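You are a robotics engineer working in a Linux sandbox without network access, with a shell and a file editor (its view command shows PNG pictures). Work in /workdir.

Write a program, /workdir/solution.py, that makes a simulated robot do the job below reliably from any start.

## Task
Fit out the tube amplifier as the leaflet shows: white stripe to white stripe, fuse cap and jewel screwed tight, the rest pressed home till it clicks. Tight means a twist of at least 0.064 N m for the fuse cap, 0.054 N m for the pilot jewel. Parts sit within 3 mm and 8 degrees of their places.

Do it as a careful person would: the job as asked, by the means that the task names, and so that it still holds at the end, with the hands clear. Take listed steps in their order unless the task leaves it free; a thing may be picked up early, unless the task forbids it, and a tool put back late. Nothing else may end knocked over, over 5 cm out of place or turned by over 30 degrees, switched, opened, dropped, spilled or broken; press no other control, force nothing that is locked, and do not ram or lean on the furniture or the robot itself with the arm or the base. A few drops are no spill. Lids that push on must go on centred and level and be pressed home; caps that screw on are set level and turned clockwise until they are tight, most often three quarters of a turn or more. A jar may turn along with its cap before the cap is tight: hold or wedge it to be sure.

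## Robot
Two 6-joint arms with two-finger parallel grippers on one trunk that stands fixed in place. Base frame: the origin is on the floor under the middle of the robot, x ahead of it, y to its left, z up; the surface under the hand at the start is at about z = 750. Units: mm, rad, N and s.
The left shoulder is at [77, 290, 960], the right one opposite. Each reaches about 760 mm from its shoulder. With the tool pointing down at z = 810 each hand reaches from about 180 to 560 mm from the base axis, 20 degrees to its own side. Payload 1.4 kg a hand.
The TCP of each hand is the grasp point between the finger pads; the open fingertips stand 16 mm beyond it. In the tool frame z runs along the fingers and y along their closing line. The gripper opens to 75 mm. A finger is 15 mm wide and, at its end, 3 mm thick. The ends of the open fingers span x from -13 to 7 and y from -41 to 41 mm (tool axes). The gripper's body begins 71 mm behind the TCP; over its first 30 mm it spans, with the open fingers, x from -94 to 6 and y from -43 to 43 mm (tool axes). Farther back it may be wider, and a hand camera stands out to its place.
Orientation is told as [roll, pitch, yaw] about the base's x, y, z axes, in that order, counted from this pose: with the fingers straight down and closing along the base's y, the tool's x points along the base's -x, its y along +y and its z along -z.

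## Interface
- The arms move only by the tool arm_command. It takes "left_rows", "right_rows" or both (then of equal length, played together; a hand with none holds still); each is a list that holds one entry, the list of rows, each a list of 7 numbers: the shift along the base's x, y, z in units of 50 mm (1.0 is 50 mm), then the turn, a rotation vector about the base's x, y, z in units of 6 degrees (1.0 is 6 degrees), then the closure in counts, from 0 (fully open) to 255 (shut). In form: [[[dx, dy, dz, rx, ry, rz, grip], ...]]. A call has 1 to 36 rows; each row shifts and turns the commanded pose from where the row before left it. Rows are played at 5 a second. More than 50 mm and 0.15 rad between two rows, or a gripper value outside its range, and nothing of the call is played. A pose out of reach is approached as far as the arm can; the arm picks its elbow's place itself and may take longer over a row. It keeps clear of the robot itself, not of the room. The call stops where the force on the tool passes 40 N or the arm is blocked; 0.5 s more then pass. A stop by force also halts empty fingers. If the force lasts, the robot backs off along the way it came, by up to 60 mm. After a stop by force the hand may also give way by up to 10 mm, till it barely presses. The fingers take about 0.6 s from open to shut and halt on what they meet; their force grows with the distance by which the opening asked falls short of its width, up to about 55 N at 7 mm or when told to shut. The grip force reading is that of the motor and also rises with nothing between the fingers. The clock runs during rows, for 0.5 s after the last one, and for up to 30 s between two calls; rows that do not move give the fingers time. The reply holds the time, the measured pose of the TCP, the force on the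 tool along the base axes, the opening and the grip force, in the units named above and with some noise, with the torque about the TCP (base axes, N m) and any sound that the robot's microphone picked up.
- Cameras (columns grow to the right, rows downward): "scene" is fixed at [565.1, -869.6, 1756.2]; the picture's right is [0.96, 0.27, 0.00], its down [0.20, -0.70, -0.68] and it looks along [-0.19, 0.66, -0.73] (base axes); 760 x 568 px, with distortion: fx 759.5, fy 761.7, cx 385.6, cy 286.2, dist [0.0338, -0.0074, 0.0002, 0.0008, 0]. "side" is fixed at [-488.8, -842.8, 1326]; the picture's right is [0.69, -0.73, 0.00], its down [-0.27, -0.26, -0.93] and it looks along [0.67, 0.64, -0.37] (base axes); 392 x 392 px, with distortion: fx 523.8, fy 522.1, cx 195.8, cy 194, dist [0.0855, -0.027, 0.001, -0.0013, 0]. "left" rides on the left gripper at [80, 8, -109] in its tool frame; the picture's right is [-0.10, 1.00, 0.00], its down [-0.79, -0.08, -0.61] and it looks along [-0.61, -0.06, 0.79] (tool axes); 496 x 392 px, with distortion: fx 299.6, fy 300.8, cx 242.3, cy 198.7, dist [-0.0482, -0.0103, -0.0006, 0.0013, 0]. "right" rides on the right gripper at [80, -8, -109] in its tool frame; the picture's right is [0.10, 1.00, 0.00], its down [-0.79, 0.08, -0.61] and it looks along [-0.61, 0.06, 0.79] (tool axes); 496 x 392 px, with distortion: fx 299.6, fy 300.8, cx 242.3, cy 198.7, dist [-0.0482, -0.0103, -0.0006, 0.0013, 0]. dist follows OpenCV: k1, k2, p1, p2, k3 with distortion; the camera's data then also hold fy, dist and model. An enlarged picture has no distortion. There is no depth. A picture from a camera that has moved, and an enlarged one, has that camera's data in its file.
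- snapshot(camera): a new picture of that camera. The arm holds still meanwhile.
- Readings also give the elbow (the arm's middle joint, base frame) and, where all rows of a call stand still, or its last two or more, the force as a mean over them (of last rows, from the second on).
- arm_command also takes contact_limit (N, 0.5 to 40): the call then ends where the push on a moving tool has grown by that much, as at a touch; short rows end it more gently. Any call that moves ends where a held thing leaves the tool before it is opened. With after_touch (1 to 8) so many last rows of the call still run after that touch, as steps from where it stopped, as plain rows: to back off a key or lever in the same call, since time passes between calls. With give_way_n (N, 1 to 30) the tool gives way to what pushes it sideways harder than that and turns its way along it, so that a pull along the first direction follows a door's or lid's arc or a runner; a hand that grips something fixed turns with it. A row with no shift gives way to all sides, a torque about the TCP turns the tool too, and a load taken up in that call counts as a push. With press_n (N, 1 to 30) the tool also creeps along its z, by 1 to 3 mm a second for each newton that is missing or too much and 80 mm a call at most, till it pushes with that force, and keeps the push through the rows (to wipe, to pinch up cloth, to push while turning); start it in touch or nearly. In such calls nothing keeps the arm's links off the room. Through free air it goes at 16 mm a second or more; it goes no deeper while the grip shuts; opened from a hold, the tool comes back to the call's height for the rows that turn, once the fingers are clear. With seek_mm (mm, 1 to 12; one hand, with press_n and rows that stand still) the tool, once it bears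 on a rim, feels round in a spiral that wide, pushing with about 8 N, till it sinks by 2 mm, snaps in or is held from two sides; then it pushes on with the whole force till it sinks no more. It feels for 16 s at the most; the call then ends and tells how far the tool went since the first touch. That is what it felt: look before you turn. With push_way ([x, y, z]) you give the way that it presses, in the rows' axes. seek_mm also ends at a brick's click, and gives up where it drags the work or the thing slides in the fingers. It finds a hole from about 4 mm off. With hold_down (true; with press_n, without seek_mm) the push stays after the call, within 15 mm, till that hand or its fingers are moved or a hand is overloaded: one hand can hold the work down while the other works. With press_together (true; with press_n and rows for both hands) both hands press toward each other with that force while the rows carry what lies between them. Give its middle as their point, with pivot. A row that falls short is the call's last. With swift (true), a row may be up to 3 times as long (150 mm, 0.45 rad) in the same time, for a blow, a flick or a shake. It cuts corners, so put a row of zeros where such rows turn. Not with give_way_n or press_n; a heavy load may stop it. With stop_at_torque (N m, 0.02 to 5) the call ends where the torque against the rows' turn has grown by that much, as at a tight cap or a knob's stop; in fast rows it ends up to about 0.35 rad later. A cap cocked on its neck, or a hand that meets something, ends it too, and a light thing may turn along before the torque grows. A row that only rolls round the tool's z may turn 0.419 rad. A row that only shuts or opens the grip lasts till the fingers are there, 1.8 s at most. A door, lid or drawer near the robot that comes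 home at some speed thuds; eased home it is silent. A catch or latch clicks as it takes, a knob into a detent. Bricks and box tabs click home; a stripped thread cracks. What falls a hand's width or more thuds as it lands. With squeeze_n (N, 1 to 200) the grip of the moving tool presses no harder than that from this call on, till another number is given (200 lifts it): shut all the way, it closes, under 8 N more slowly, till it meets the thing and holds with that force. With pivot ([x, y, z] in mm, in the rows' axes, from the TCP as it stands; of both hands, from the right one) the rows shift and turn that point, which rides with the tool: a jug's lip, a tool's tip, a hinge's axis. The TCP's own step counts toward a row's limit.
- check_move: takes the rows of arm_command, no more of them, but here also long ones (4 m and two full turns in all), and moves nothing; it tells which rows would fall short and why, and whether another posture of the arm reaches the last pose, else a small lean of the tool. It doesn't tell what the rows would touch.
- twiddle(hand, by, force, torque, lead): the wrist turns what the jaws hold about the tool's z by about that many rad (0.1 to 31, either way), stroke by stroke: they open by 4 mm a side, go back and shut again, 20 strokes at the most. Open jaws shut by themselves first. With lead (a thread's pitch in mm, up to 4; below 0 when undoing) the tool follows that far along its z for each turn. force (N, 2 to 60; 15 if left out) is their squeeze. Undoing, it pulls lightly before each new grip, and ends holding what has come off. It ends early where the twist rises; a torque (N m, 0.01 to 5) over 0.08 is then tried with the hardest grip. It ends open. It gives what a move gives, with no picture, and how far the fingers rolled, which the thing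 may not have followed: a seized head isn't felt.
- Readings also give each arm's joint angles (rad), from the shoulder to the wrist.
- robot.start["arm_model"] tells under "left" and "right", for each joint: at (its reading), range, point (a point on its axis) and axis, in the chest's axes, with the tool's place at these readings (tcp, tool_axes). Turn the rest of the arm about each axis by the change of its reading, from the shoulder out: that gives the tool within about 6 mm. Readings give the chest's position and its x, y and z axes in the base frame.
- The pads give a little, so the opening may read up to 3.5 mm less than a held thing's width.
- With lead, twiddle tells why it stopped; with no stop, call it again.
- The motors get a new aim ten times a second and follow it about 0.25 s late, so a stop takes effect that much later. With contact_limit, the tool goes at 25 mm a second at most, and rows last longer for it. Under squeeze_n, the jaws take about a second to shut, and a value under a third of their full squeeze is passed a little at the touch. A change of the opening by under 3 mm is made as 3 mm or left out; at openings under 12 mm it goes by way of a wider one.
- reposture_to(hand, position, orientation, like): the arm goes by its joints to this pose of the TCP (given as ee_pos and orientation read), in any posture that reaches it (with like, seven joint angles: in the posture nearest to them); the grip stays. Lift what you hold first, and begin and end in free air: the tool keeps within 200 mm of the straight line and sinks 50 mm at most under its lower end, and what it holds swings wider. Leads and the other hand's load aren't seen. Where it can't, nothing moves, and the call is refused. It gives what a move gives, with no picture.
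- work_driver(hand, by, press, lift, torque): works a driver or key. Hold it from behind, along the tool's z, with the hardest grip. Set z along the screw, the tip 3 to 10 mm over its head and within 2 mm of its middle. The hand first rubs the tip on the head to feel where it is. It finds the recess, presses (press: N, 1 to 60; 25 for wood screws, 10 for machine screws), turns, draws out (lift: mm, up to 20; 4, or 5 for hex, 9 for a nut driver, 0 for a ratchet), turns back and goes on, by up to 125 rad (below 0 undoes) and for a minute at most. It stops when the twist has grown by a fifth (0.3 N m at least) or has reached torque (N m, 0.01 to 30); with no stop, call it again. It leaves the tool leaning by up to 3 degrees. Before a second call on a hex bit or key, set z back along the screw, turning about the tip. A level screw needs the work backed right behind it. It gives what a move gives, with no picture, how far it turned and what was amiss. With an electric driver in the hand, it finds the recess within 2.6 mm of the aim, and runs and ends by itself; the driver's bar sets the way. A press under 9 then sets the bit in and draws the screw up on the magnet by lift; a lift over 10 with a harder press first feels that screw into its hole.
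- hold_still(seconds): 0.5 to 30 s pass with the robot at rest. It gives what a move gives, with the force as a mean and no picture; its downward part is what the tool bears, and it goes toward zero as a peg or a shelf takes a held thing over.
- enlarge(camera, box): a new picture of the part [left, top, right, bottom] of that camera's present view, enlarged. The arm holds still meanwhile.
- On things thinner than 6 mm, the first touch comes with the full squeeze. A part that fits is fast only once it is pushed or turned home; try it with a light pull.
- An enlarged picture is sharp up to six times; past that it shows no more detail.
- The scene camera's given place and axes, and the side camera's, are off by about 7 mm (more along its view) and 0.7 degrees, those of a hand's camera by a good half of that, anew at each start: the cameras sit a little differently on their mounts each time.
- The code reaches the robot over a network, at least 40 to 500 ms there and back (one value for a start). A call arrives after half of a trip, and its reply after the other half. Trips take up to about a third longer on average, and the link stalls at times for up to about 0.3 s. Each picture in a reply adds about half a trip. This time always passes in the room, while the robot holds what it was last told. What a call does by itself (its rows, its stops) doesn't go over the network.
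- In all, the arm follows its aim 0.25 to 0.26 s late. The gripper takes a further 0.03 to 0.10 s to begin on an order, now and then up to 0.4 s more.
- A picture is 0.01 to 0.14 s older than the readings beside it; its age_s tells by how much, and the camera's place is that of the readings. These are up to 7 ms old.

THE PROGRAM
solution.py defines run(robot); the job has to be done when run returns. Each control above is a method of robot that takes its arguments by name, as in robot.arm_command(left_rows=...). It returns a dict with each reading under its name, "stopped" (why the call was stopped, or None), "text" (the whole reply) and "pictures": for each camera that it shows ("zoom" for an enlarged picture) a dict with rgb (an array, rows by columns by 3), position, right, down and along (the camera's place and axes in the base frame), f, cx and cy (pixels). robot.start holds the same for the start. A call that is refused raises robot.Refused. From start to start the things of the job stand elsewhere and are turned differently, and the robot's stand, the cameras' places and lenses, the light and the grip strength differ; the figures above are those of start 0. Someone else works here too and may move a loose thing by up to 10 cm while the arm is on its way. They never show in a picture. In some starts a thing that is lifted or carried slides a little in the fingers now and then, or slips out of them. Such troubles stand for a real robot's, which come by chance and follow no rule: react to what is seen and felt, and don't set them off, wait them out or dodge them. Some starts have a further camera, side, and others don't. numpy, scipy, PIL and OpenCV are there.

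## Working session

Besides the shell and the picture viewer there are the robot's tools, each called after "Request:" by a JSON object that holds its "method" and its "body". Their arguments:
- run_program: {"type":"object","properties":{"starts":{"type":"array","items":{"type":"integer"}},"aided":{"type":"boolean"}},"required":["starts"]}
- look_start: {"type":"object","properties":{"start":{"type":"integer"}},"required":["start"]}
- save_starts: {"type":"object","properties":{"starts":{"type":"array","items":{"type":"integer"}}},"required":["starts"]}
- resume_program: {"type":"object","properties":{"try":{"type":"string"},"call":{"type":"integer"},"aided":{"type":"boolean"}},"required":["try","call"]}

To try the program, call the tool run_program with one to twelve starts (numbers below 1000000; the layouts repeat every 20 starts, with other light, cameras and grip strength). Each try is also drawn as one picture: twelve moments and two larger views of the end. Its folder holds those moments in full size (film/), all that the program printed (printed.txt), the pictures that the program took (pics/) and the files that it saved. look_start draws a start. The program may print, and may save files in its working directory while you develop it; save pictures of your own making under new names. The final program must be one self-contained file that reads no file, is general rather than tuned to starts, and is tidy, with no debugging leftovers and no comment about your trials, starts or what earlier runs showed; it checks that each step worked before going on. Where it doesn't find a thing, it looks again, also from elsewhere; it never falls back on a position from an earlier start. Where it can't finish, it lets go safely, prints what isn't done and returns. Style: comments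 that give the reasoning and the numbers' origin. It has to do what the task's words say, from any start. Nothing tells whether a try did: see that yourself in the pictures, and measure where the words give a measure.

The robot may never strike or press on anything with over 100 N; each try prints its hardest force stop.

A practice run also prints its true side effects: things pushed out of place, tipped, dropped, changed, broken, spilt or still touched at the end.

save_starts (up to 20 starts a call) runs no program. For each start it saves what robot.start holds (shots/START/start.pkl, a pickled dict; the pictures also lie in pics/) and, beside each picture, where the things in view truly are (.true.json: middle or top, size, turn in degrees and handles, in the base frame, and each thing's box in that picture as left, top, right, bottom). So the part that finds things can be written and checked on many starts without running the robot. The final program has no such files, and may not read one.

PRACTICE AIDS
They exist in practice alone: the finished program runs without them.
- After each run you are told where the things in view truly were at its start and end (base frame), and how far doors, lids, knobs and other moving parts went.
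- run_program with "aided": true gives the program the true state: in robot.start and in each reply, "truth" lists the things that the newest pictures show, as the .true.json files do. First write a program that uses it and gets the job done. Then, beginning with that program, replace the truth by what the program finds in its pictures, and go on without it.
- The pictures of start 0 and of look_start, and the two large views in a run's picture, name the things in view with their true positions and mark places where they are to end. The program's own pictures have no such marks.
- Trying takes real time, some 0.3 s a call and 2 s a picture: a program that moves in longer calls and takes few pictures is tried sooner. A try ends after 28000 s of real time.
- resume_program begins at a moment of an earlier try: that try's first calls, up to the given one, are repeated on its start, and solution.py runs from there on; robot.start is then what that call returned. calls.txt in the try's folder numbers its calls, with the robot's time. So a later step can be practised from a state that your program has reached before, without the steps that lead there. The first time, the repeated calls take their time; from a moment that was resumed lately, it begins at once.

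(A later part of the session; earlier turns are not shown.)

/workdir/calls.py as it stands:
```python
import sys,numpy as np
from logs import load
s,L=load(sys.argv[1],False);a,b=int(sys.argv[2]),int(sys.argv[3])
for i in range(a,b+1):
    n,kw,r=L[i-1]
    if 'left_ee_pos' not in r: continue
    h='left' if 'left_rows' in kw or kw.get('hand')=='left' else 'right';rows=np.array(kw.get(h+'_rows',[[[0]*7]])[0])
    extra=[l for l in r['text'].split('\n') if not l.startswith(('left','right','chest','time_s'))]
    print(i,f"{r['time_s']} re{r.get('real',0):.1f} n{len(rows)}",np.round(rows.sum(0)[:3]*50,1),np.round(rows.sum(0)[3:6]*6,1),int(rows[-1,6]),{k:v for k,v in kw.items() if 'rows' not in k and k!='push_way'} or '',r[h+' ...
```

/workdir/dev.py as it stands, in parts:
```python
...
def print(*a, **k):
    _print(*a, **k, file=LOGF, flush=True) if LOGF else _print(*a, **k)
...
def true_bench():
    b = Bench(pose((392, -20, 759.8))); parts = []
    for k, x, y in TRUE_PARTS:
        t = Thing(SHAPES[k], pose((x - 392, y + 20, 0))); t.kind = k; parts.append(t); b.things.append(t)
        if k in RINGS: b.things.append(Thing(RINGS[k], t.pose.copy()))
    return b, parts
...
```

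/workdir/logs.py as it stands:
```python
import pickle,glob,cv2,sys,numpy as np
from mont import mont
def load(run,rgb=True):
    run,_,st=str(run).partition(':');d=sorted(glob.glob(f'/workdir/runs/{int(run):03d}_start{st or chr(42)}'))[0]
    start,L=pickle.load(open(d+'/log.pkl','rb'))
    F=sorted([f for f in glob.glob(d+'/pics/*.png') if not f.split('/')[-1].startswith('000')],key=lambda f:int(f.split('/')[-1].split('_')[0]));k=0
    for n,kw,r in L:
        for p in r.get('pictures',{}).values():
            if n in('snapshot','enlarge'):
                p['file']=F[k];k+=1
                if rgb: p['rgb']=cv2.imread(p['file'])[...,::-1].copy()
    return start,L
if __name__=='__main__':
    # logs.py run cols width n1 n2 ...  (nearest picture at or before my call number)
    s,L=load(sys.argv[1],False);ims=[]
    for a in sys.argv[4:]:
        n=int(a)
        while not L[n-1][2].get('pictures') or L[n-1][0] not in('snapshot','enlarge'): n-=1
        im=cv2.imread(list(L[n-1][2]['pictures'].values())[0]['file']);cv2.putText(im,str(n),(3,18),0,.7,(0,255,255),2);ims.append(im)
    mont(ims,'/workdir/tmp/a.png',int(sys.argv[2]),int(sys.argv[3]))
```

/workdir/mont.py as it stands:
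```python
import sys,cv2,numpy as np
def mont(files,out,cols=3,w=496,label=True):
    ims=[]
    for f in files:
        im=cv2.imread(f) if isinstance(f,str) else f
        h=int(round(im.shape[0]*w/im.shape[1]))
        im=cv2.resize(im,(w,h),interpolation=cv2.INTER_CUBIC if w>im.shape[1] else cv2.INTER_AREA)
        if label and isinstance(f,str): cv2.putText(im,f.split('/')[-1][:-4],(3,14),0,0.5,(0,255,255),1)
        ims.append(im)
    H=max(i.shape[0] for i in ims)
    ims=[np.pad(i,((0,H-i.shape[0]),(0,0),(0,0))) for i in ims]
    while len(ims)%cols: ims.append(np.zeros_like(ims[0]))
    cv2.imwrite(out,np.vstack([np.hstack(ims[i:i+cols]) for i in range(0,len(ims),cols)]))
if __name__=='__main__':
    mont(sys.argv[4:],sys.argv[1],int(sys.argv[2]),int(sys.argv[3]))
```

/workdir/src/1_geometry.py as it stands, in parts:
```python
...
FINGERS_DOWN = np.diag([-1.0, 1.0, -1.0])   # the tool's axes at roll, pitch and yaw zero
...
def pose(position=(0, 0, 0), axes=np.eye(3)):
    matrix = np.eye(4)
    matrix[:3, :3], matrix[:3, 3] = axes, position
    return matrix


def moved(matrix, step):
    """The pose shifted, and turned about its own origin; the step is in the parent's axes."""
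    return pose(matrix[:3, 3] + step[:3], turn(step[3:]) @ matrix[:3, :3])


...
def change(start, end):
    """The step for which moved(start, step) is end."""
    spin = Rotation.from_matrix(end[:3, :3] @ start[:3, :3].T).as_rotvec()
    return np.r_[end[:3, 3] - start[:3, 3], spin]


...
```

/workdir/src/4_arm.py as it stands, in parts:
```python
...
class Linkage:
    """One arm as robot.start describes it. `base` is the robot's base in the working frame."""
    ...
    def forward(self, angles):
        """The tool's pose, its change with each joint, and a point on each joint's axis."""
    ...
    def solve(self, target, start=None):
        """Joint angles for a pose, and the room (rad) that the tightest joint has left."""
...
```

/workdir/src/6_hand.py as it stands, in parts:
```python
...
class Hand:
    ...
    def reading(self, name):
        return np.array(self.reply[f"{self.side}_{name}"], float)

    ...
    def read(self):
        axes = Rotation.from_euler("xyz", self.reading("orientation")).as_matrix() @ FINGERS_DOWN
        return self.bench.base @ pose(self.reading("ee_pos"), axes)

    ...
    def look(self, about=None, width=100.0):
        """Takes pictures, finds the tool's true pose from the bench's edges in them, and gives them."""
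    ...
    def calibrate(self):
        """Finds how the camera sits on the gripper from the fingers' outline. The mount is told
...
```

View /workdir/tmp/b.png

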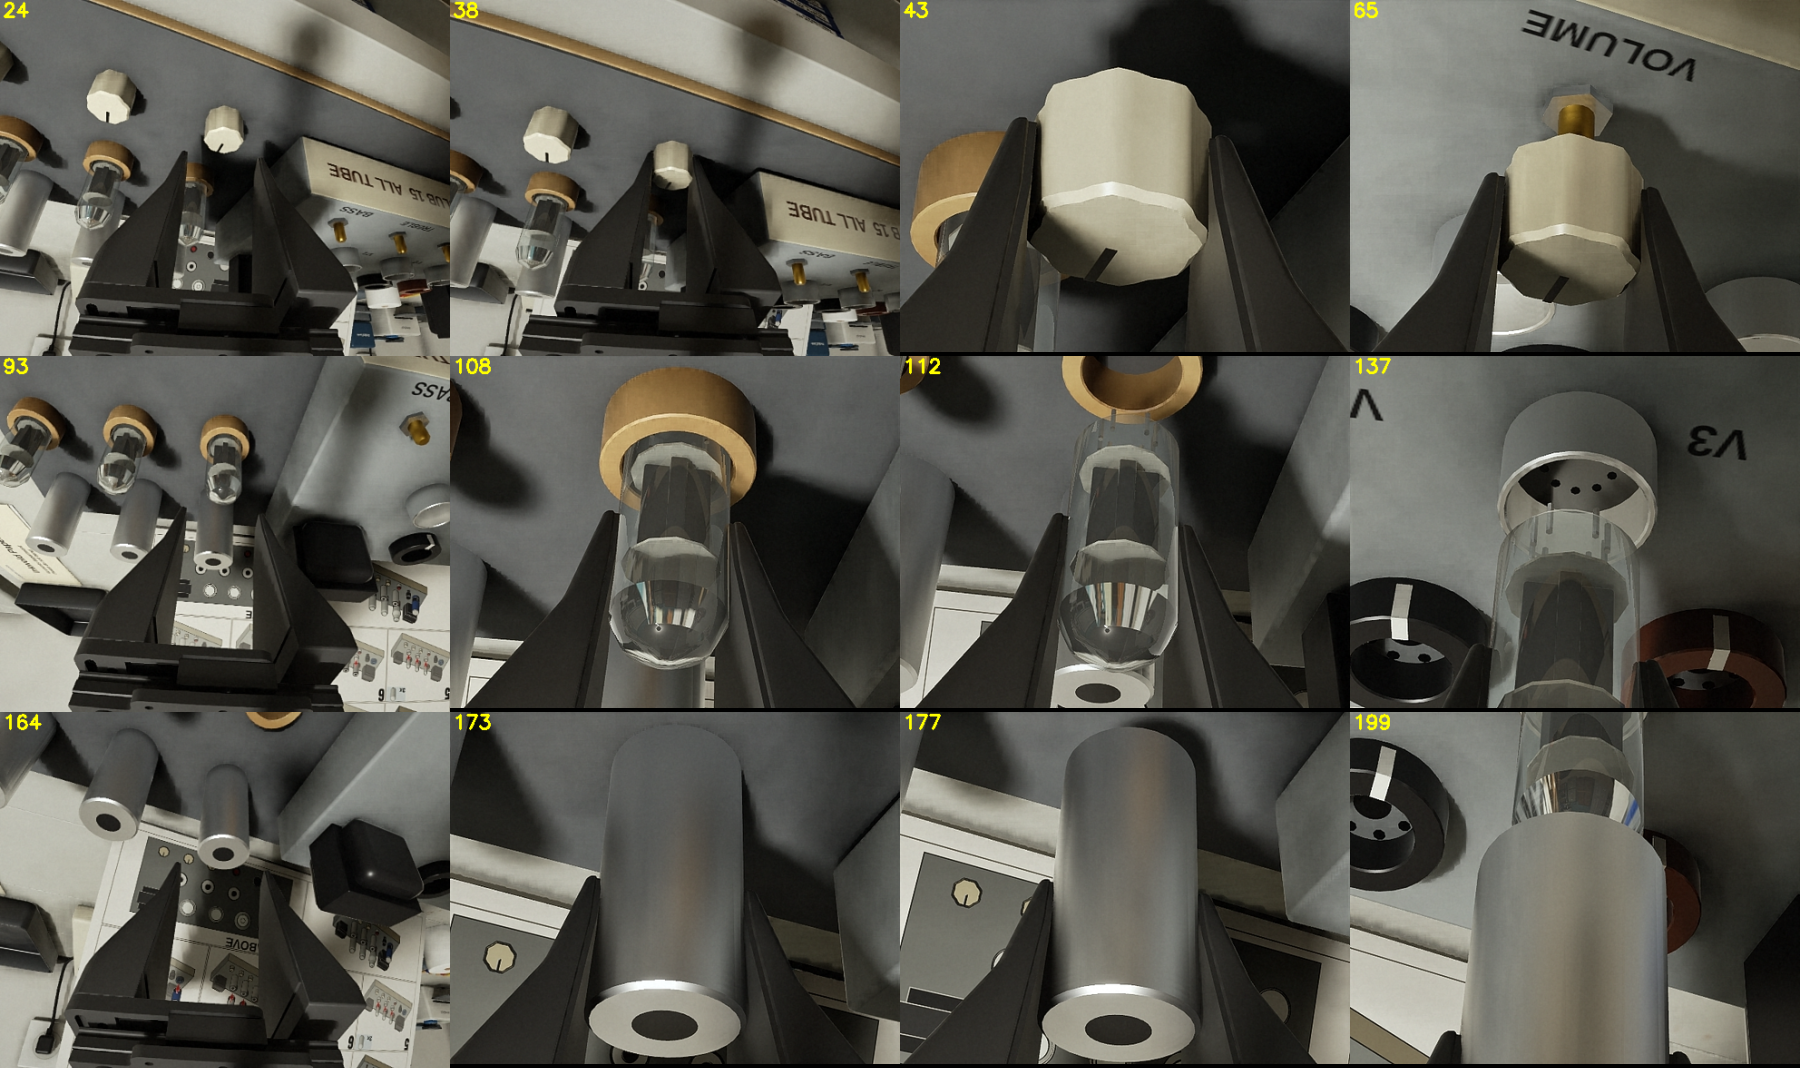

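View /workdir/tmp/a.png

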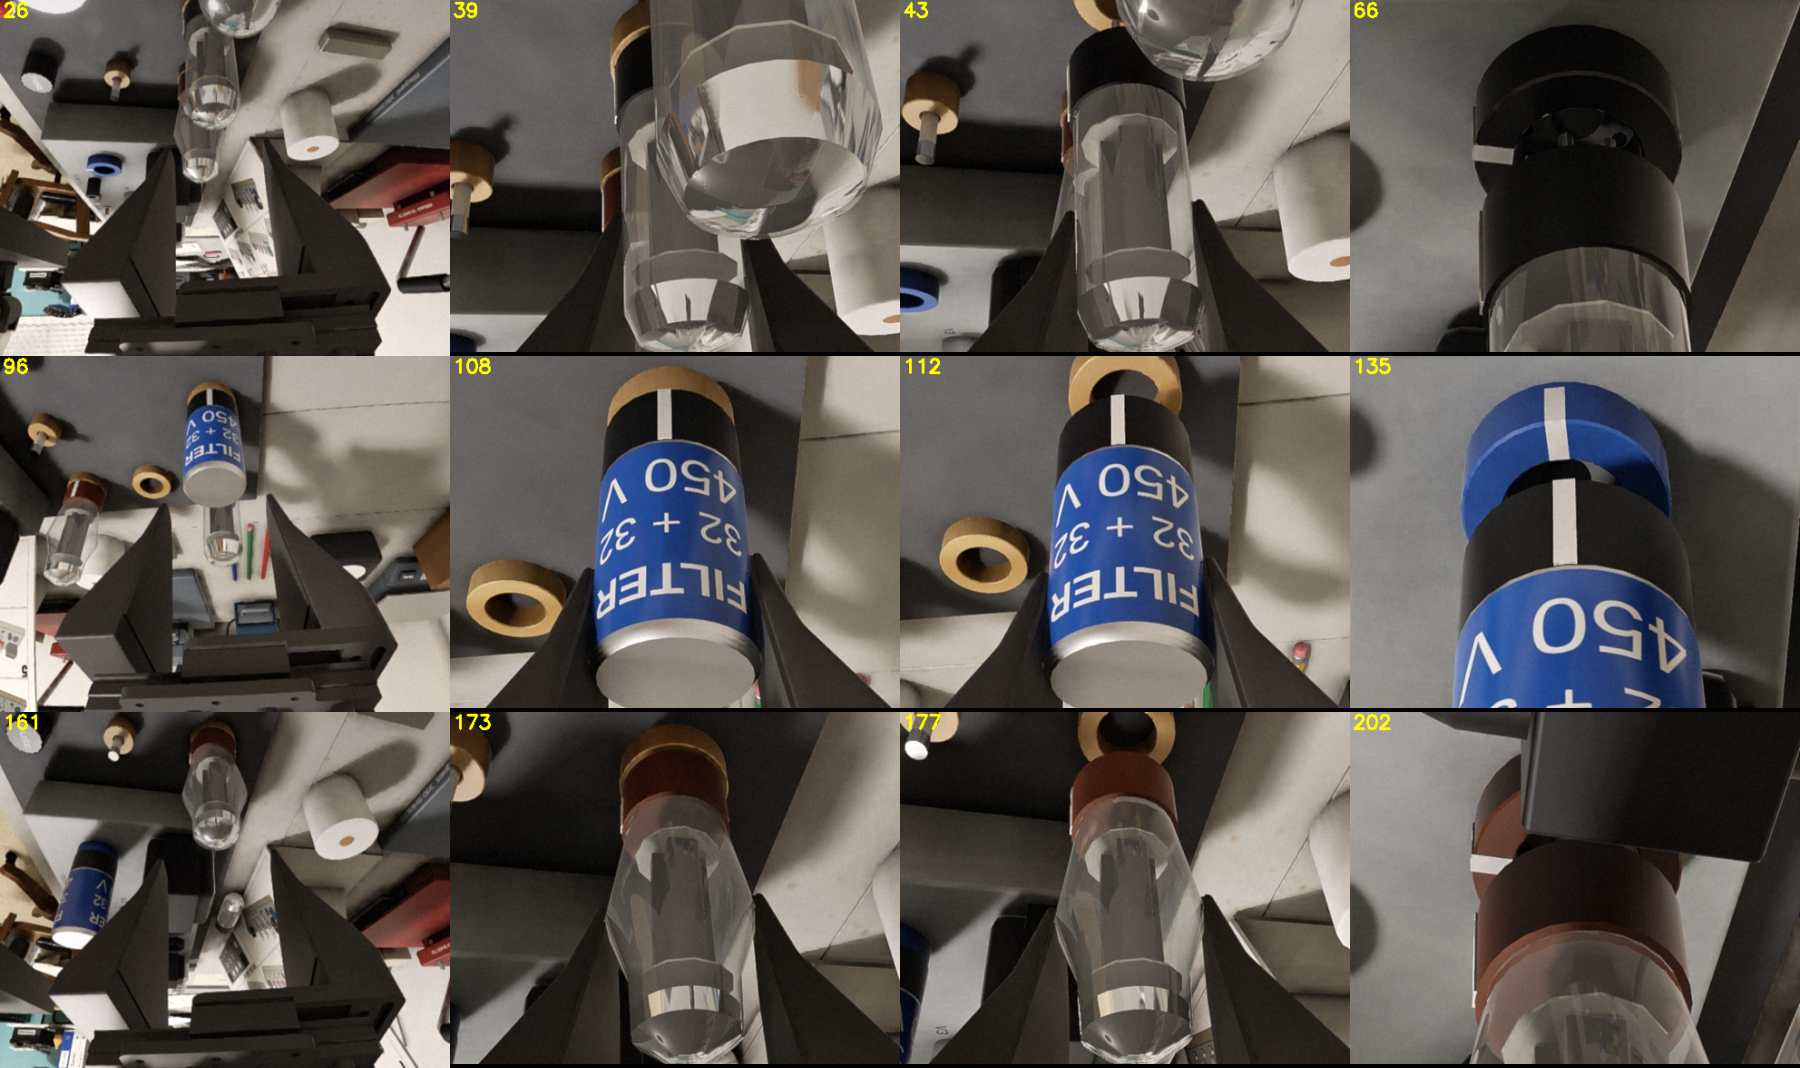

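```bash
cd /workdir; cat exp.py; echo ------; cat stiff2.py; echo -----; python3 calls.py 11:12 113 137 | cut -c1-170
```

```text
def attitude(tilt,yaw): return Rotation.from_euler('xyz',[0,-tilt,yaw],degrees=True).as_matrix()@FINGERS_DOWN
def grasp(p,tilt,yaw):
    A=attitude(tilt,yaw);g=pose((0,0,0),A)@pose((0,0,-8));low=carry(g,[(6,0,16),(-5,0,16)])[:,2].min();return pose(p-low*UP)@g
TIPS={'fuse':24,'fuse cap':7,'jewel':4,'knob':4,'preamp tube':28,'shield':36,'power tube':55,'rectifier':55,'filter can':52}
SQ={'fuse':25,'fuse cap':15,'jewel':15,'knob':40,'preamp tube':30,'shield':30,'power tube':40,'rectifier':40,'filter can':40}
J=[(0,'fuse holder',2),(1,'fuse holder',12),(2,'pilot lamp',0),(3,'volume',2),(4,'treble',2),(5,'bass',2),(6,'V3',2.7),(7,'V2',2.7),(8,'V1',2.7),(9,'V3',0),(10,'V2',0),(11,'V1',0),(12,'outer black socket',0),(13,'inner black socket',0),(14,'blue socket',0),(15,'brown socket',0)]
def choose(h,p,s,seat):
    b=h.bench;pts=gripper(2*p.shape.radius+16);best=None;scr=p.kind in('fuse cap','jewel')
    for tilt in ((0,) if scr else (10,15,20,25,30,35)):
        for yaw in range(-90,61,15):
            g=grasp(p.pose[:3,3]+TIPS[p.kind]*UP,tilt,yaw);q=grasp(s.pose[:3,3]+(seat+TIPS[p.kind])*UP,tilt,yaw)
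            top=max(125,q[2,3]+30) if p.shape.height<70 else q[2,3]-45+130
            cost=sum(np.exp(-b.gaps(carry(x,pts),[p])/3).sum() for x in (g,q))*10+abs(tilt-18)*.02+abs(yaw)*.006
            if best and cost>best[0]: continue
            room=min(h.linkage.solve(x)[1] for x in (g,q,pose((0,0,top-g[2,3]))@g,pose((0,0,top-q[2,3]))@q))
            cost+=20*max(0,.3-room)
            if best is None or cost<best[0]: best=(cost,tilt,yaw,g)
    print('CHOSE',p.kind,best[:3]);return best[3]
def pick(h,part,g):
    b=h.bench;mid=part.pose[:3,3]+part.shape.height/2*UP;W=part.shape.height*.8+40
    h.set_opening(2*part.shape.radius+16)
    above=raised(g,part.shape.height-TIPS[part.kind]+12)
    h.travel(raised(above,15));h.look()
    h.go(above,2);pics=h.look(mid,W);show(h,'hover')
    h.go(above,1.5)
    h.go(g,1.2,speed=60);show(h,'down');h.look(mid,W);print('miss',deg(change(h.tool,g)))
    h.go(g,1.2,speed=60)
    h.set_opening(0,squeeze_n=SQ[part.kind]);show(h,'shut')
    pics=h.look(mid,W)
    b.things.remove(part);h.held=Thing(part.shape,inv(h.tool)@part.pose);print('in hand',h.held.pose[:3,3])
    h.play(h.rows(np.r_[0,0,35,0,0,0],60,1));show(h,'lifted')
    h.look((h.tool@h.held.pose)[:3,3]+part.shape.height/2*UP,W)
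def hover(h,sock,z):
    g=pose(sock.pose[:3,3]+z*UP)@inv(h.held.pose);c=sock.pose[:3,3]+z*UP
    h.travel(raised(g,15));h.look()
    h.go(raised(g,8),1.5)
    for i in range(2):
        h.look(c,70);print('miss',deg(change(h.tool,g)))
        h.go(g,.7,speed=40,tries=4)
    h.look(c,70);print('miss',deg(change(h.tool,g)))
def press(h,n,rows=8,**kw):
    h.play([[0.]*6+[h.closure]]*rows,press_n=n,push_way=[0,0,-1],**kw);show(h,f'press {n}');said(h)
    print('   part',(h.tool@h.held.pose)[:3,3],(h.tool@h.held.pose)[:3,2])
def torque(h,n=3):
    T=[]
    for i in range(n): h.play(h.rows(np.zeros(6)));T.append(np.r_[h.reading('force'),h.reading('wrist_torque')])
    return np.mean(T,0)
def screw(h,p,s):
    c=s.pose[:3,3];z=(h.tool@h.held.pose)[2,3];total=0
    yaw=lambda:np.degrees(Rotation.from_matrix(h.tool[:3,:3]@FINGERS_DOWN).as_euler('xyz'))[2]
    at=lambda y,dz=0:pose((c[0],c[1],z+TIPS[p.kind]+16+dz),attitude(0,y))
    def roll(y1,per,**kw):
        y0=yaw();n=int(np.ceil(abs(y1-y0)/per));prev=h.read;rows=[]
        for y in np.linspace(y0,y1,n+1)[1:]:
            nxt=moved(h.read,h.miss(at(y)));st=change(prev,nxt);prev=nxt;rows+=h.rows(st,1e4)
        h.play(rows,**kw)
    for stroke in range(12):
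        y=yaw();roll(-100,8,stop_at_torque=.08);total+=y-yaw();show(h,f'stroke total {total:.0f}');said(h)
        if h.reply['stopped']:
            print(torque(h));h.look(c+15*UP,70)
            for sq in (15,30,55):
                h.set_opening(0,squeeze_n=sq)
                for i in range(5):
                    h.play(h.rows(np.r_[0,0,0,0,0,-np.radians(4)]));show(h,f'on {sq}');said(h);print(torque(h,2))
                h.look(c+15*UP,70)
            return
        h.set_opening(2*p.shape.radius+12);held=h.held;h.held=None
        if stroke==0: h.look()
        roll(55,8)
        if stroke%3==0: h.look(c+15*UP,70)
        h.go(at(55),1.2)
        h.set_opening(0,squeeze_n=15);h.held=held;show(h,'regrip')
def job(h,p,s,seat):
    print('=====',p.kind);h.play(h.rows(np.zeros(6)))
    pick(h,p,choose(h,p,s,seat));k=p.kind
    hover(h,s,{'fuse cap':38,'shield':64}.get(k,s.shape.height+4));c=s.pose[:3,3]+12*UP
    def lk(): h.look(c,80);print('   part',(h.tool@h.held.pose)[:3,3],(h.tool@h.held.pose)[:3,2])
    if k in('fuse cap','jewel'):
        press(h,3,15);lk()
        screw(h,p,s)
    else:
        for n in (3,10,15,20,25,30):
            press(h,n,15 if n==3 else 6)
            if n==3: lk()
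            if 'heard' in h.reply['text']: break
        lk();press(h,1,8)
    h.set_opening(2*p.shape.radius+14);show(h,'open');h.held=None
    p.pose=raised(s.pose,seat);h.bench.things.append(p)
    h.play(h.rows(np.r_[0,0,p.shape.height-TIPS[k]+20,0,0,0],60,1));h.look(c+p.shape.height/3*UP,p.shape.height+40)
PARK={'left':pose((-92,350,220),attitude(15,0)),'right':pose((-92,-310,220),attitude(15,0))}
def main(robot):
    b,parts=true_bench();L,R=Hand(robot,b,'left'),Hand(robot,b,'right')
    h,o=(L,R) if int(os.getcwd().split('start')[-1])%2 else (R,L)
    o.go(PARK[o.side],20);h.play(h.rows(np.zeros(6)));h.calibrate();h.look()
    s=SOCKETS['V3' if h is L else 'V2'];g=grasp(s.pose[:3,3]+3*UP,20,0)
    h.set_opening(42);h.travel(raised(g,30));h.look();h.go(raised(g,20),1.5);h.look();h.go(g,1.5);h.set_opening(0,squeeze_n=55);print('FROM',len(REC.log))
    for k,a in enumerate((10,10,12,.06,.06,.06)):
        for m in (-1,2,-1):
            st=np.zeros(6);st[k]=a*m;h.play(h.rows(st,60,1))
            if m!=-1 or k==2: h.look()
    h.set_opening(42);h.go(raised(g,40),8)
------
import glob,sys
exec(''.join(open(f).read() for f in sorted(glob.glob('src/*.py'))));exec(open('dev.py').read())
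def P(r,h): return pose(r[h+'_ee_pos'],Rotation.from_euler('xyz',r[h+'_orientation']).as_matrix()@FINGERS_DOWN)
for run in ('12:0','12:1','12:2','12:3'):
    s,L,out=pickle.load(open(f'tmp/relook_{run}.pkl','rb'));h=list(out)[0];K=Linkage(s,h,np.eye(4))
    i0=[i for i,l in enumerate(L) if l[1].get('squeeze_n')][0];cmd=P(L[i0][2],h);T=[];D=[];idx=[]
    for i in range(i0,len(L)):
        n,kw,r=L[i]
        if h+'_rows' not in kw: continue
        rows=np.array(kw[h+'_rows'][0])
        if rows[0,6]<255: break
        rows=rows.sum(0);cmd=moved(cmd,np.r_[rows[:3]*50,np.radians(rows[3:6]*6)]);q=np.array(r[h+'_joint angles'])[K.joints]
        J=K.forward(q)[1];T.append(J.T@np.r_[r[h+'_force'],1000*np.array(r[h+'_wrist_torque'])]/1000)
        D.append(K.solve(P(r,h),q)[0]-K.solve(cmd,q)[0]);idx.append(i)
    T=np.array(T);D=np.array(D);T0=T-T.mean(0);D0=D-D.mean(0);k=(T0*D0).sum(0)/(D0*D0).sum(0)
    print(run,h,'kp',k,'res',(T0-k*D0).std(0),'range',np.ptp(T,axis=0))
    if run in('12:0','12:1'):
      for i,q,st,cov in out[h]:
        if i-1 in idx: print('   tau',T[idx.index(i-1)],'off deg',np.degrees(np.linalg.solve(K.forward(q)[1],st)))
    if run=='12:1':
        for t,d,i in zip(T,D,idx): print(i,np.array(L[i][1][h+'_rows'][0]).sum(0)[:6],'F',L[i][2][h+'_force'],L[i][2][h+'_wrist_torque'],'tau',t,'d',np.degrees(d))
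-----
113 160.9 re3.1 n4 [-0.1 -0.3 79.1] [0.1 0.1 0.1] 255  [390.0, -233.1, 916.8] [2.8, 0.9, 0.5] 20.8 
114 163.5 re3.4 n8 [-1.120e+01  2.522e+02  1.000e-01] [1.9 0.1 0.2] 255  [380.7, 19.7, 920.9] [-2.6, -2.9, -0.5] 20.8 
115 164.9 re1.7 n2 [0. 0. 0.] [0. 0. 0.] 255  [380.7, 19.8, 921.0] [-1.8, -2.6, -0.4] 20.8 
117 167.5 re2.6 n3 [ -0.3   0.6 -42.4] [-0.2  0.5 -0.1] 255  [381.2, 20.8, 882.5] [-0.4, 1.1, 0.0] 20.8 
118 168.9 re1.7 n2 [-0.8 -0.4 -3.9] [-0.1  0.3 -0.1] 255  [380.0, 19.8, 877.0] [-1.0, 0.6, 0.2] 20.8 
119 170.3 re1.7 n2 [0.4 0.6 1.6] [ 0.1 -0.1  0.2] 255  [380.0, 19.8, 877.1] [-1.9, -1.6, 0.1] 20.8 
120 171.7 re2.0 n2 [0.4 0.6 1.5] [ 0.1 -0.1  0.2] 255  [380.9, 20.5, 877.7] [-0.8, -1.7, -0.8] 20.8 
121 173.1 re1.8 n2 [0. 0. 0.] [0. 0. 0.] 255  [380.9, 20.5, 877.7] [-2.1, -1.1, -0.1] 20.8 
124 176.4 re2.3 n2 [-1.  -0.1 -6.5] [ 0.1 -0.  -0.1] 255  [380.9, 21.3, 873.2] [0.4, 0.2, 0.9] 20.8 
125 177.8 re1.7 n2 [-1.  -0.9 -2. ] [-0.1  0.1 -0.2] 255  [379.2, 20.3, 869.4] [-0.2, -0.1, 0.7] 20.8 
126 179.2 re1.7 n2 [0.7 0.1 1.8] [-0.  -0.  -0.2] 255  [378.9, 20.0, 869.4] [-1.2, -1.7, -0.9] 20.8 
127 180.6 re1.7 n2 [1.  0.4 1.8] [ 0.1 -0.2  0.1] 255  [379.7, 21.1, 871.9] [-2.1, -1.7, -1.5] 20.8 
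128 182.1 re2.0 n2 [0. 0. 0.] [0. 0. 0.] 255  [379.8, 21.1, 871.9] [-0.8, -2.2, 0.1] 20.8 
131 185.3 re2.4 n2 [-0.3 -0.  -0.9] [ 0.  -0.1  0.2] 255  [379.8, 21.1, 871.9] [-0.1, -0.1, -0.2] 20.8 
132 186.8 re1.7 n2 [-0.3 -0.  -0.9] [-0.1 -0.1  0.2] 255  [380.2, 20.9, 871.0] [1.3, 0.3, -0.8] 20.8 
133 188.2 re1.6 n2 [-0.7  0.2 -0. ] [ 0.   0.1 -0.2] 255  [379.0, 20.3, 869.7] [1.0, 0.5, 0.2] 20.8 
134 189.6 re1.8 n2 [0.5 0.8 1.3] [ 0.2 -0.2 -0. ] 255  [379.1, 20.4, 870.6] [-0.5, -2.1, -1.0] 20.8 
135 191.0 re1.7 n2 [0. 0. 0.] [0. 0. 0.] 255  [379.1, 20.5, 870.6] [-0.8, -1.7, -1.9] 20.8 
```

```bash
cd /workdir; cat > fric.py <<'E'
import glob,sys
exec(''.join(open(f).read() for f in sorted(glob.glob('src/*.py'))));exec(open('dev.py').read())
from logs import load
def P(r,h): return pose(r[h+'_ee_pos'],Rotation.from_euler('xyz',r[h+'_orientation']).as_matrix()@FINGERS_DOWN)
def series(run,h,a=0,b=999):
    s,L=load(run,False);K=Linkage(s,h,np.eye(4));cmd=P(s,h);qp=None;out=[]
    for i,(n,kw,r) in enumerate(L):
        if h+'_rows' not in kw: continue
        if 'press_n' in kw or i>b: break
        for row in np.array(kw[h+'_rows'][0]): cmd=moved(cmd,np.r_[row[:3]*50,np.radians(row[3:6]*6)])
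        q=np.array(r[h+'_joint angles'])[K.joints];q=K.solve(P(r,h),q)[0]
        J=K.forward(q)[1];e=np.linalg.solve(J,change(P(r,h),cmd))
        tau=J.T@np.r_[r[h+'_force'],1000*np.array(r[h+'_wrist_torque'])]/1000
        qq=np.array(r[h+'_joint angles'])[K.joints]
        if qp is not None: out.append((i+1,qq-qp,e,tau))
        qp=qq
    return out
if __name__=='__main__':
    np.set_printoptions(precision=1,suppress=True,linewidth=200)
    for i,dq,e,tau in series(sys.argv[1],sys.argv[2]): print(i,'dq',np.round(1000*dq).astype(int),'e',1000*e,'tau',np.round(tau,2).tolist())
E
python3 fric.py 11:12 right
```

```text
4 dq [0 0 0 0 0 0] e [ 0.1 -0.3 -0.   0.3  0.   0.1] tau [0.21, -0.06, -0.13, -0.09, -0.19, 0.11]
7 dq [0 0 0 0 0 0] e [ 0.1 -0.3 -0.   0.3  0.   0.1] tau [0.0, -0.03, -0.04, -0.04, -0.02, 0.02]
10 dq [0 0 0 0 0 0] e [ 0.1 -0.3 -0.   0.3  0.   0.1] tau [0.03, 0.18, 0.01, -0.13, -0.02, 0.02]
13 dq [0 0 0 0 0 0] e [ 0.1 -0.3 -0.   0.3  0.   0.1] tau [-0.17, -0.12, -0.05, 0.03, 0.1, -0.07]
15 dq [-637 -468  560 -383  -24 -613] e [-6.1 -3.4  0.6  0.8 -6.8 -0.8] tau [0.18, -0.33, -0.95, -0.53, -0.12, 0.07]
16 dq [-2  0  0  0  0  0] e [-5.6 -2.1 -0.5  1.6 -7.2 -2.3] tau [0.22, -0.04, -0.33, -0.26, -0.16, 0.07]
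17 dq [-2  0  5 -3 -4  0] e [-1.3 -3.5 -3.2  4.3 -1.6 -0.1] tau [-0.04, -0.05, -0.28, -0.16, 0.03, 0.03]
18 dq [ 368   31   -5 -114   20  109] e [ -3.2   5.7 -17.6   6.6   3.   -4.6] tau [-0.4, 0.14, 0.46, 0.3, 0.21, -0.05]
19 dq [0 0 0 0 0 0] e [ -3.2   5.7 -17.6   6.6   3.   -4.6] tau [-0.25, 0.05, 0.53, 0.45, 0.18, -0.06]
21 dq [  -5  290  447 -753    7   -7] e [-1.5  8.1  0.7 -3.5  0.7 -6. ] tau [0.05, -0.62, -0.46, -0.03, -0.03, 0.04]
22 dq [  0  14  16 -20  -4  -6] e [-0.9  7.6 -3.3  2.   1.4 -2.9] tau [0.18, 0.01, 0.14, 0.13, -0.08, 0.02]
23 dq [0 0 0 0 0 0] e [-0.5  7.6 -3.4  2.   1.6 -2.5] tau [0.46, -0.47, -0.76, -0.32, -0.27, 0.07]
26 dq [4 0 3 0 2 7] e [-4.4 -5.6  5.9 -5.6  2.5 -1. ] tau [-0.02, 0.4, 0.63, 0.24, 0.03, -0.06]
27 dq [ -4 -11   5  -5   0   2] e [-4.7 -8.2  8.6 -8.3  4.  -2.6] tau [0.03, -0.27, -0.89, -0.53, -0.01, 0.03]
28 dq [   0   79   51 -143    3    0] e [-4.1  6.8 -4.2  3.6  2.3 -3.1] tau [0.21, -0.65, -0.74, -0.29, -0.12, 0.03]
29 dq [  0  17 -12  14   0   0] e [-3.8  3.7 -4.4  3.1  1.  -4.2] tau [0.13, 0.07, 0.51, 0.31, -0.09, 0.01]
30 dq [0 0 0 0 0 0] e [-3.7  3.4 -4.   3.1  1.  -4.1] tau [0.16, -0.17, 0.02, 0.04, -0.11, 0.05]
33 dq [ 0  0 -2  2 -1  0] e [-3.1  0.1 -2.6 -2.1  2.1 -4. ] tau [-0.02, -0.1, -0.21, -0.15, 0.06, -0.03]
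34 dq [ 0  0  0 -7  1  0] e [-1.2 -3.7  0.4  0.6  3.4 -2.8] tau [-0.14, -0.31, -0.48, -0.21, 0.07, -0.02]
35 dq [ 0 -3  2  0  0  0] e [ 0.9 -4.5  0.6  3.1  4.2 -3.2] tau [0.0, -0.19, -0.62, -0.36, 0.0, 0.03]
36 dq [ 0  0  0  3  0 -3] e [ 0.4 -5.1  1.8 -0.5  4.   1. ] tau [-0.07, -0.17, -0.31, -0.18, 0.04, 0.02]
37 dq [0 0 0 0 0 0] e [ 0.4 -5.1  1.8 -0.5  4.   1. ] tau [-0.15, -0.32, -0.55, -0.26, 0.07, 0.0]
40 dq [   2 -127  -42  169    2    1] e [-1.6 -4.3 -8.   8.5  3.2 -0.9] tau [0.08, 0.43, 0.72, 0.31, -0.07, -0.01]
41 dq [ 0  0 -2  0  0  0] e [-1.5 -4.4 -7.4  8.   3.2 -0.8] tau [-0.27, 0.35, 0.28, 0.03, 0.18, -0.05]
44 dq [   0 -123  -96  220    0    0] e [-1.  -0.2 -8.8  5.6  3.5 -0.6] tau [0.29, 0.24, 0.22, -0.0, -0.19, 0.03]
45 dq [ 522  377 -441  105  171  493] e [ -1.3   9.  -18.4  15.    3.3   0.9] tau [-0.36, 0.54, 1.1, 0.61, 0.13, -0.08]
46 dq [0 0 0 0 0 0] e [ -1.5   8.9 -17.8  14.5   3.2   0.7] tau [-0.18, 0.05, 0.63, 0.48, 0.07, -0.1]
48 dq [  3  20   0 -10  -2  12] e [  1.3   5.7 -10.2   3.1  -3.   -0.4] tau [-0.11, -0.26, -0.13, 0.05, 0.04, -0.05]
49 dq [ 2  1  0 -7 -7  0] e [ 3.5  2.1 -4.3  1.2 -0.5  0.1] tau [0.19, -0.61, -0.38, -0.01, -0.06, 0.03]
50 dq [0 0 0 0 0 0] e [ 3.3  2.1 -4.8  1.6 -0.6 -0.1] tau [0.13, 0.18, 0.13, 0.04, -0.05, 0.0]
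53 dq [  2  11   8 -25   0   2] e [ 3.4  2.5  7.3 -5.7  0.3 -0.7] tau [-0.2, -0.25, 0.0, 0.15, 0.12, -0.04]
54 dq [  1   0  18 -15   0   0] e [ 3.4  3.7  2.2  1.6  2.1 -1.8] tau [-0.29, 0.03, -0.07, -0.05, 0.12, -0.02]
55 dq [ 0  2  0  1  2 -6] e [ 3.5  4.1 -3.7  8.6  3.   2.3] tau [-0.32, 0.03, 0.45, 0.35, 0.12, -0.08]
56 dq [ 0  3 -9 11  0  2] e [ 2.8 -0.5 -1.3  5.4  4.2  5.4] tau [-0.18, -0.11, 0.22, 0.22, 0.09, -0.08]
57 dq [0 0 0 0 0 0] e [ 2.6 -0.5 -0.7  4.9  4.2  5.2] tau [-0.33, 0.4, 0.86, 0.49, 0.13, -0.05]
60 dq [0 0 0 1 0 5] e [ 3.3 -7.2  5.3 -2.5  6.7  5.4] tau [-0.22, 0.34, 0.32, 0.11, 0.11, -0.06]
61 dq [ 2  0  0 -3  5  0] e [  1.3 -14.1  12.7  -7.8   4.8   5.6] tau [-0.37, -0.26, -0.72, -0.46, 0.17, -0.01]
62 dq [ -2 -10  14 -10  -1   6] e [  0.6 -11.3   6.7  -1.    2.9   0.4] tau [0.23, -0.3, -0.72, -0.43, -0.1, 0.03]
63 dq [0 0 0 0 0 0] e [  0.6 -11.3   6.7  -1.    2.9   0.4] tau [0.08, -0.42, -0.97, -0.56, -0.05, 0.06]
```

```bash
cd /workdir; cat relook.py; ls tmp/*.pkl; grep -n "fit ov" runs/011_start12/printed.txt | sed -n 1,12p | cut -c1-150; ls runs/002_start11/pics runs/003_start8/pics | head -60 | tr '\n' ' '
```

```text
import glob,sys
exec(''.join(open(f).read() for f in sorted(glob.glob('src/*.py'))));exec(open('dev.py').read())
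from logs import load
VERB=DRAW=False
class R: pass
def relook(run):
    s,L=load(run);r=R();r.start=s;b,parts=true_bench();out={}
    H={k:Hand(r,b,k) for k in('left','right')};cal={};i=0;last=s
    while i<len(L):
        n,kw,rep=L[i]
        if 'left_ee_pos' in rep: last=rep
        if n=='snapshot' and kw['camera'] in H:
            h=H[kw['camera']]
            if h.side not in cal:
                it=iter(L[i-1:i+8]);h.play=lambda *a,h=h,**k:setattr(h,'reply',next(it)[2]);r.snapshot=r.enlarge=lambda **k:next(it)[2]
                h.calibrate();cal[h.side]=1;i+=8;continue
            h.reply=last;h.play=lambda *a,**k:None;z=i+1<len(L) and L[i+1][0]=='enlarge'
            r.snapshot=lambda **k:L[i][2];r.enlarge=lambda **k:L[i+1][2]
            n0=h.last_look;h.look(np.zeros(3) if z else None)
            if h.last_look is not n0: out.setdefault(h.side,[]).append((i,h.angles,change(h.read,h.tool),h.error.looks[-1][3]))
        i+=1
    for n,kw,rep in L:
        rep.pop('pictures',None)
    pickle.dump((s,L,out),open(f'tmp/relook_{run}.pkl','wb'))
for a in sys.argv[1:]: relook(a)
tmp/D.pkl
tmp/V.pkl
tmp/ba0.pkl
tmp/relook_11:10.pkl
tmp/relook_11:11.pkl
tmp/relook_11:12.pkl
tmp/relook_11:13.pkl
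tmp/relook_12:0.pkl
tmp/relook_12:1.pkl
tmp/relook_12:2.pkl
tmp/relook_12:3.pkl
tmp/relook_9.pkl
1:   fit ov001 #12 calibrate/main step [-2.7   0.61 -2.63 -0.36  0.27  0.22] sd [0.18 0.15 0.15 0.04 0.1  0.06] share 0.94 n 676 0.7s
2:   fit ov002 #14 place_camera/look step [-1.03  4.83 -1.9   0.95 -1.9  -1.33] sd [0.34 0.19 0.18 0.03 0.09 0.02] share 0.89 n 1519 0.3s
5:   fit ov003 #20 place_camera/look step [ 3.12  0.05  2.23 -0.12 -0.21  0.  ] sd [0.3  0.19 0.2  0.04 0.09 0.03] share 0.89 n 1398 0.4s
6:   fit ov004 #25 place_camera/look step [-1.75 -0.78  0.21  0.07 -0.48 -0.34] sd [0.07 0.06 0.1  0.02 0.07 0.03] share 0.84 n 675 0.3s
9:   fit ov005 #32 place_camera/look step [ 0.08  0.04  0.03 -0.09 -0.09  0.03] sd [0.1  0.06 0.09 0.02 0.07 0.04] share 0.81 n 476 0.3s
12:   fit ov006 #39 place_camera/look step [0.19 0.26 0.1  0.06 0.01 0.18] sd [0.11 0.08 0.09 0.02 0.06 0.04] share 0.84 n 496 0.3s
15:   fit ov007 #43 place_camera/look step [-0.32  0.89  0.75 -0.09  0.26 -0.04] sd [0.07 0.08 0.12 0.02 0.06 0.03] share 0.88 n 888 0.3s
16:   fit ov008 #47 place_camera/look step [-2.11  2.64  1.23  0.5   0.06 -0.08] sd [0.09 0.08 0.1  0.03 0.06 0.03] share 0.88 n 819 0.3s
17:   fit ov009 #52 place_camera/look step [-0.3   0.36  0.08  0.01  0.    0.02] sd [0.08 0.05 0.09 0.02 0.06 0.03] share 0.87 n 833 0.3s
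19:   fit ov010 #59 place_camera/look step [-0.29 -0.03  0.2  -0.01 -0.13 -0.07] sd [0.09 0.06 0.09 0.02 0.06 0.03] share 0.89 n 757 0.3s
21:   fit ov011 #65 place_camera/look step [ 0.43  0.02  0.29 -0.06 -0.05 -0.09] sd [0.09 0.06 0.1  0.02 0.06 0.03] share 0.86 n 760 0.3s
26:   fit ov012 #69 place_camera/look step [-0.61  0.08 -0.97  0.01  0.09 -0.05] sd [0.09 0.06 0.09 0.02 0.05 0.03] share 0.86 n 745 0.3s
runs/002_start11/pics: 000_left.json 000_left.png 000_right.json 000_right.png 000_scene.json 000_scene.png 000_side.json 000_side.png  runs/003_start8/pics: 000_left.json 000_left.png 000_right.json 000_right.png 000_scene.json 000_scene.png 000_side.json 000_side.png 001_zoom.json 001_zoom.png 002_zoom.json 002_zoom.png 003_zoom.json 003_zoom.png 004_zoom.json 004_zoom.png 005_zoom.json 005_zoom.png 006_zoom.json 006_zoom.png 007_zoom.json 007_zoom.png 008_zoom.json 008_zoom.png 009_zoom.json 009_zoom.png 
```

```bash
cd /workdir; cat > views.py <<'E'
import glob,sys
exec(''.join(open(f).read() for f in sorted(glob.glob('src/*.py'))));exec(open('dev.py').read())
from logs import load
VERB=DRAW=False
class R: pass
def relook(run):
    s,L=load(run);r=R();r.start=s;b,parts=true_bench();out={}
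    H={k:Hand(r,b,k) for k in('left','right')};cal={};i=0;last=s
    while i<len(L):
        n,kw,rep=L[i]
        if 'left_ee_pos' in rep: last=rep
        if n=='snapshot' and kw['camera'] in H:
            h=H[kw['camera']]
            if h.side not in cal:
                it=iter(L[i-1:i+8]);h.play=lambda *a,h=h,**k:setattr(h,'reply',next(it)[2]);r.snapshot=r.enlarge=lambda **k:next(it)[2]
                h.calibrate();cal[h.side]=1;i+=8;continue
            h.reply=last;h.play=lambda *a,**k:None;z=i+1<len(L) and L[i+1][0]=='enlarge'
            r.snapshot=lambda **k:L[i][2];r.enlarge=lambda **k:L[i+1][2]
            n0=h.last_look;P=h.look(np.zeros(3) if z else None)
            if z and h.last_look is not n0: out[i+2]=dict(shots=[list(L[k][2]['pictures'].values())[0] for k in(i,i+1)],cov=[p.covered for p in P],tool=h.tool,mount=h.mount,op=h.reading('opening'),shut=h.reading('opening')<60 and [l for l in L[:i] if h.side+'_rows' in l[1]][-1][1][h.side+'_rows'][0][-1][6]==255)
        i+=1
    pickle.dump(out,open(f'tmp/views_{run}.pkl','wb'))
    print(run,[(k,'S' if v['shut'] else 'o',np.round(v['tool'][:3,3]).astype(int).tolist()) for k,v in out.items()])
for a in sys.argv[1:]: relook(a)
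E
(python3 views.py 11:12 11:10 > tmp/v1.txt &  python3 views.py 11:13 11:11 9 > tmp/v2.txt; wait); cat tmp/v1.txt tmp/v2.txt | sed "s/, /,/g;s/'//g" | cut -c1-900
```

```text
11:12 [(25,o,[-65,-215,45]),(32,o,[-67,-216,20]),(39,S,[-67,-216,21]),(43,S,[-68,-217,53]),(52,S,[-55,-31,90]),(59,S,[-57,-31,81]),(65,S,[-57,-31,81]),(69,S,[-56,-31,68]),(77,S,[-56,-31,67]),(83,o,[-58,-32,87]),(94,o,[-4,-215,84]),(104,o,[-3,-215,45]),(108,S,[-3,-215,45]),(112,S,[-4,-215,77]),(123,S,[-10,30,115]),(130,S,[-11,30,109]),(137,S,[-11,29,108]),(141,S,[-11,30,93]),(148,S,[-11,30,92]),(154,o,[-12,30,112]),(165,o,[62,-216,91]),(169,o,[62,-216,53]),(173,S,[60,-217,52]),(177,S,[58,-218,80]),(185,S,[-12,27,169]),(192,S,[-12,29,159]),(199,S,[-12,28,161]),(203,S,[-12,28,117]),(211,S,[-8,30,84]),(217,o,[-13,26,107])]
11:10 [(27,o,[-60,212,48]),(34,o,[-64,216,24]),(39,S,[-65,216,21]),(43,S,[-67,216,53]),(52,S,[-49,81,112]),(58,S,[-49,80,103]),(65,S,[-49,81,103]),(69,S,[-48,81,88]),(77,o,[-48,82,87]),(96,o,[-48,81,90]),(114,o,[-48,81,88]),(123,S,[-48,81,90]),(142,S,[-46,81,90]),(161,S,[-45,81,90]),(180,S,[-45,80,90]),(185,o,[-47,81,125])]
11:13 [(27,o,[62,280,121]),(34,o,[61,282,73]),(39,S,[62,282,73]),(43,S,[60,281,102]),(53,S,[44,-57,143]),(60,S,[44,-58,131]),(66,S,[43,-57,131]),(70,S,[49,-63,128]),(78,S,[85,-78,67]),(84,o,[45,-59,69]),(97,o,[-8,340,107]),(104,o,[-7,338,69]),(108,S,[-6,339,68]),(112,S,[-10,339,98]),(121,S,[-29,128,134]),(128,S,[-28,130,126]),(135,S,[-28,131,128]),(139,S,[-28,130,115]),(145,S,[-29,130,114]),(151,o,[-29,130,148]),(162,o,[61,218,128]),(169,o,[61,218,73]),(173,S,[62,218,74]),(177,S,[60,219,106]),(188,S,[44,65,140]),(195,S,[46,63,137]),(202,S,[44,65,132]),(206,S,[44,64,120]),(213,S,[43,65,118]),(219,o,[45,64,153])]
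11:11 [(25,o,[-66,280,48]),(33,o,[-65,277,19]),(38,S,[-63,277,20]),(42,S,[-64,277,52]),(53,S,[-55,25,87]),(59,S,[-55,26,80]),(62,S,[-55,26,80]),(66,S,[-56,25,67]),(74,o,[-63,21,64]),(96,o,[-54,28,66]),(110,S,[-55,24,67]),(129,S,[-55,25,67]),(148,S,[-56,26,67]),(167,S,[-56,27,67]),(172,o,[-58,25,98])]
9 [(40,o,[-5,215,58]),(48,o,[-7,215,41]),(52,S,[-9,215,39]),(56,S,[-10,215,70]),(64,S,[-53,80,119]),(69,S,[-53,79,110]),(72,S,[-53,79,110]),(76,S,[-53,80,86]),(81,S,[-53,80,86]),(87,o,[-54,80,102]),(97,o,[-64,215,50]),(101,o,[-63,215,23]),(105,S,[-64,215,21]),(109,S,[-66,216,52]),(118,S,[-47,80,112]),(122,S,[-48,80,104]),(125,S,[-48,80,104]),(129,S,[-48,80,85]),(133,S,[-53,79,79]),(137,S,[-66,77,72]),(142,o,[-66,77,102]),(153,o,[-65,278,47]),(160,o,[-64,277,21]),(164,S,[-64,278,19]),(168,S,[-66,278,51]),(179,S,[-55,26,87]),(184,S,[-57,27,79]),(191,S,[-55,27,80]),(195,S,[-56,27,67]),(199,S,[-63,25,64]),(203,S,[-62,25,64]),(208,o,[-61,20,94])]
```

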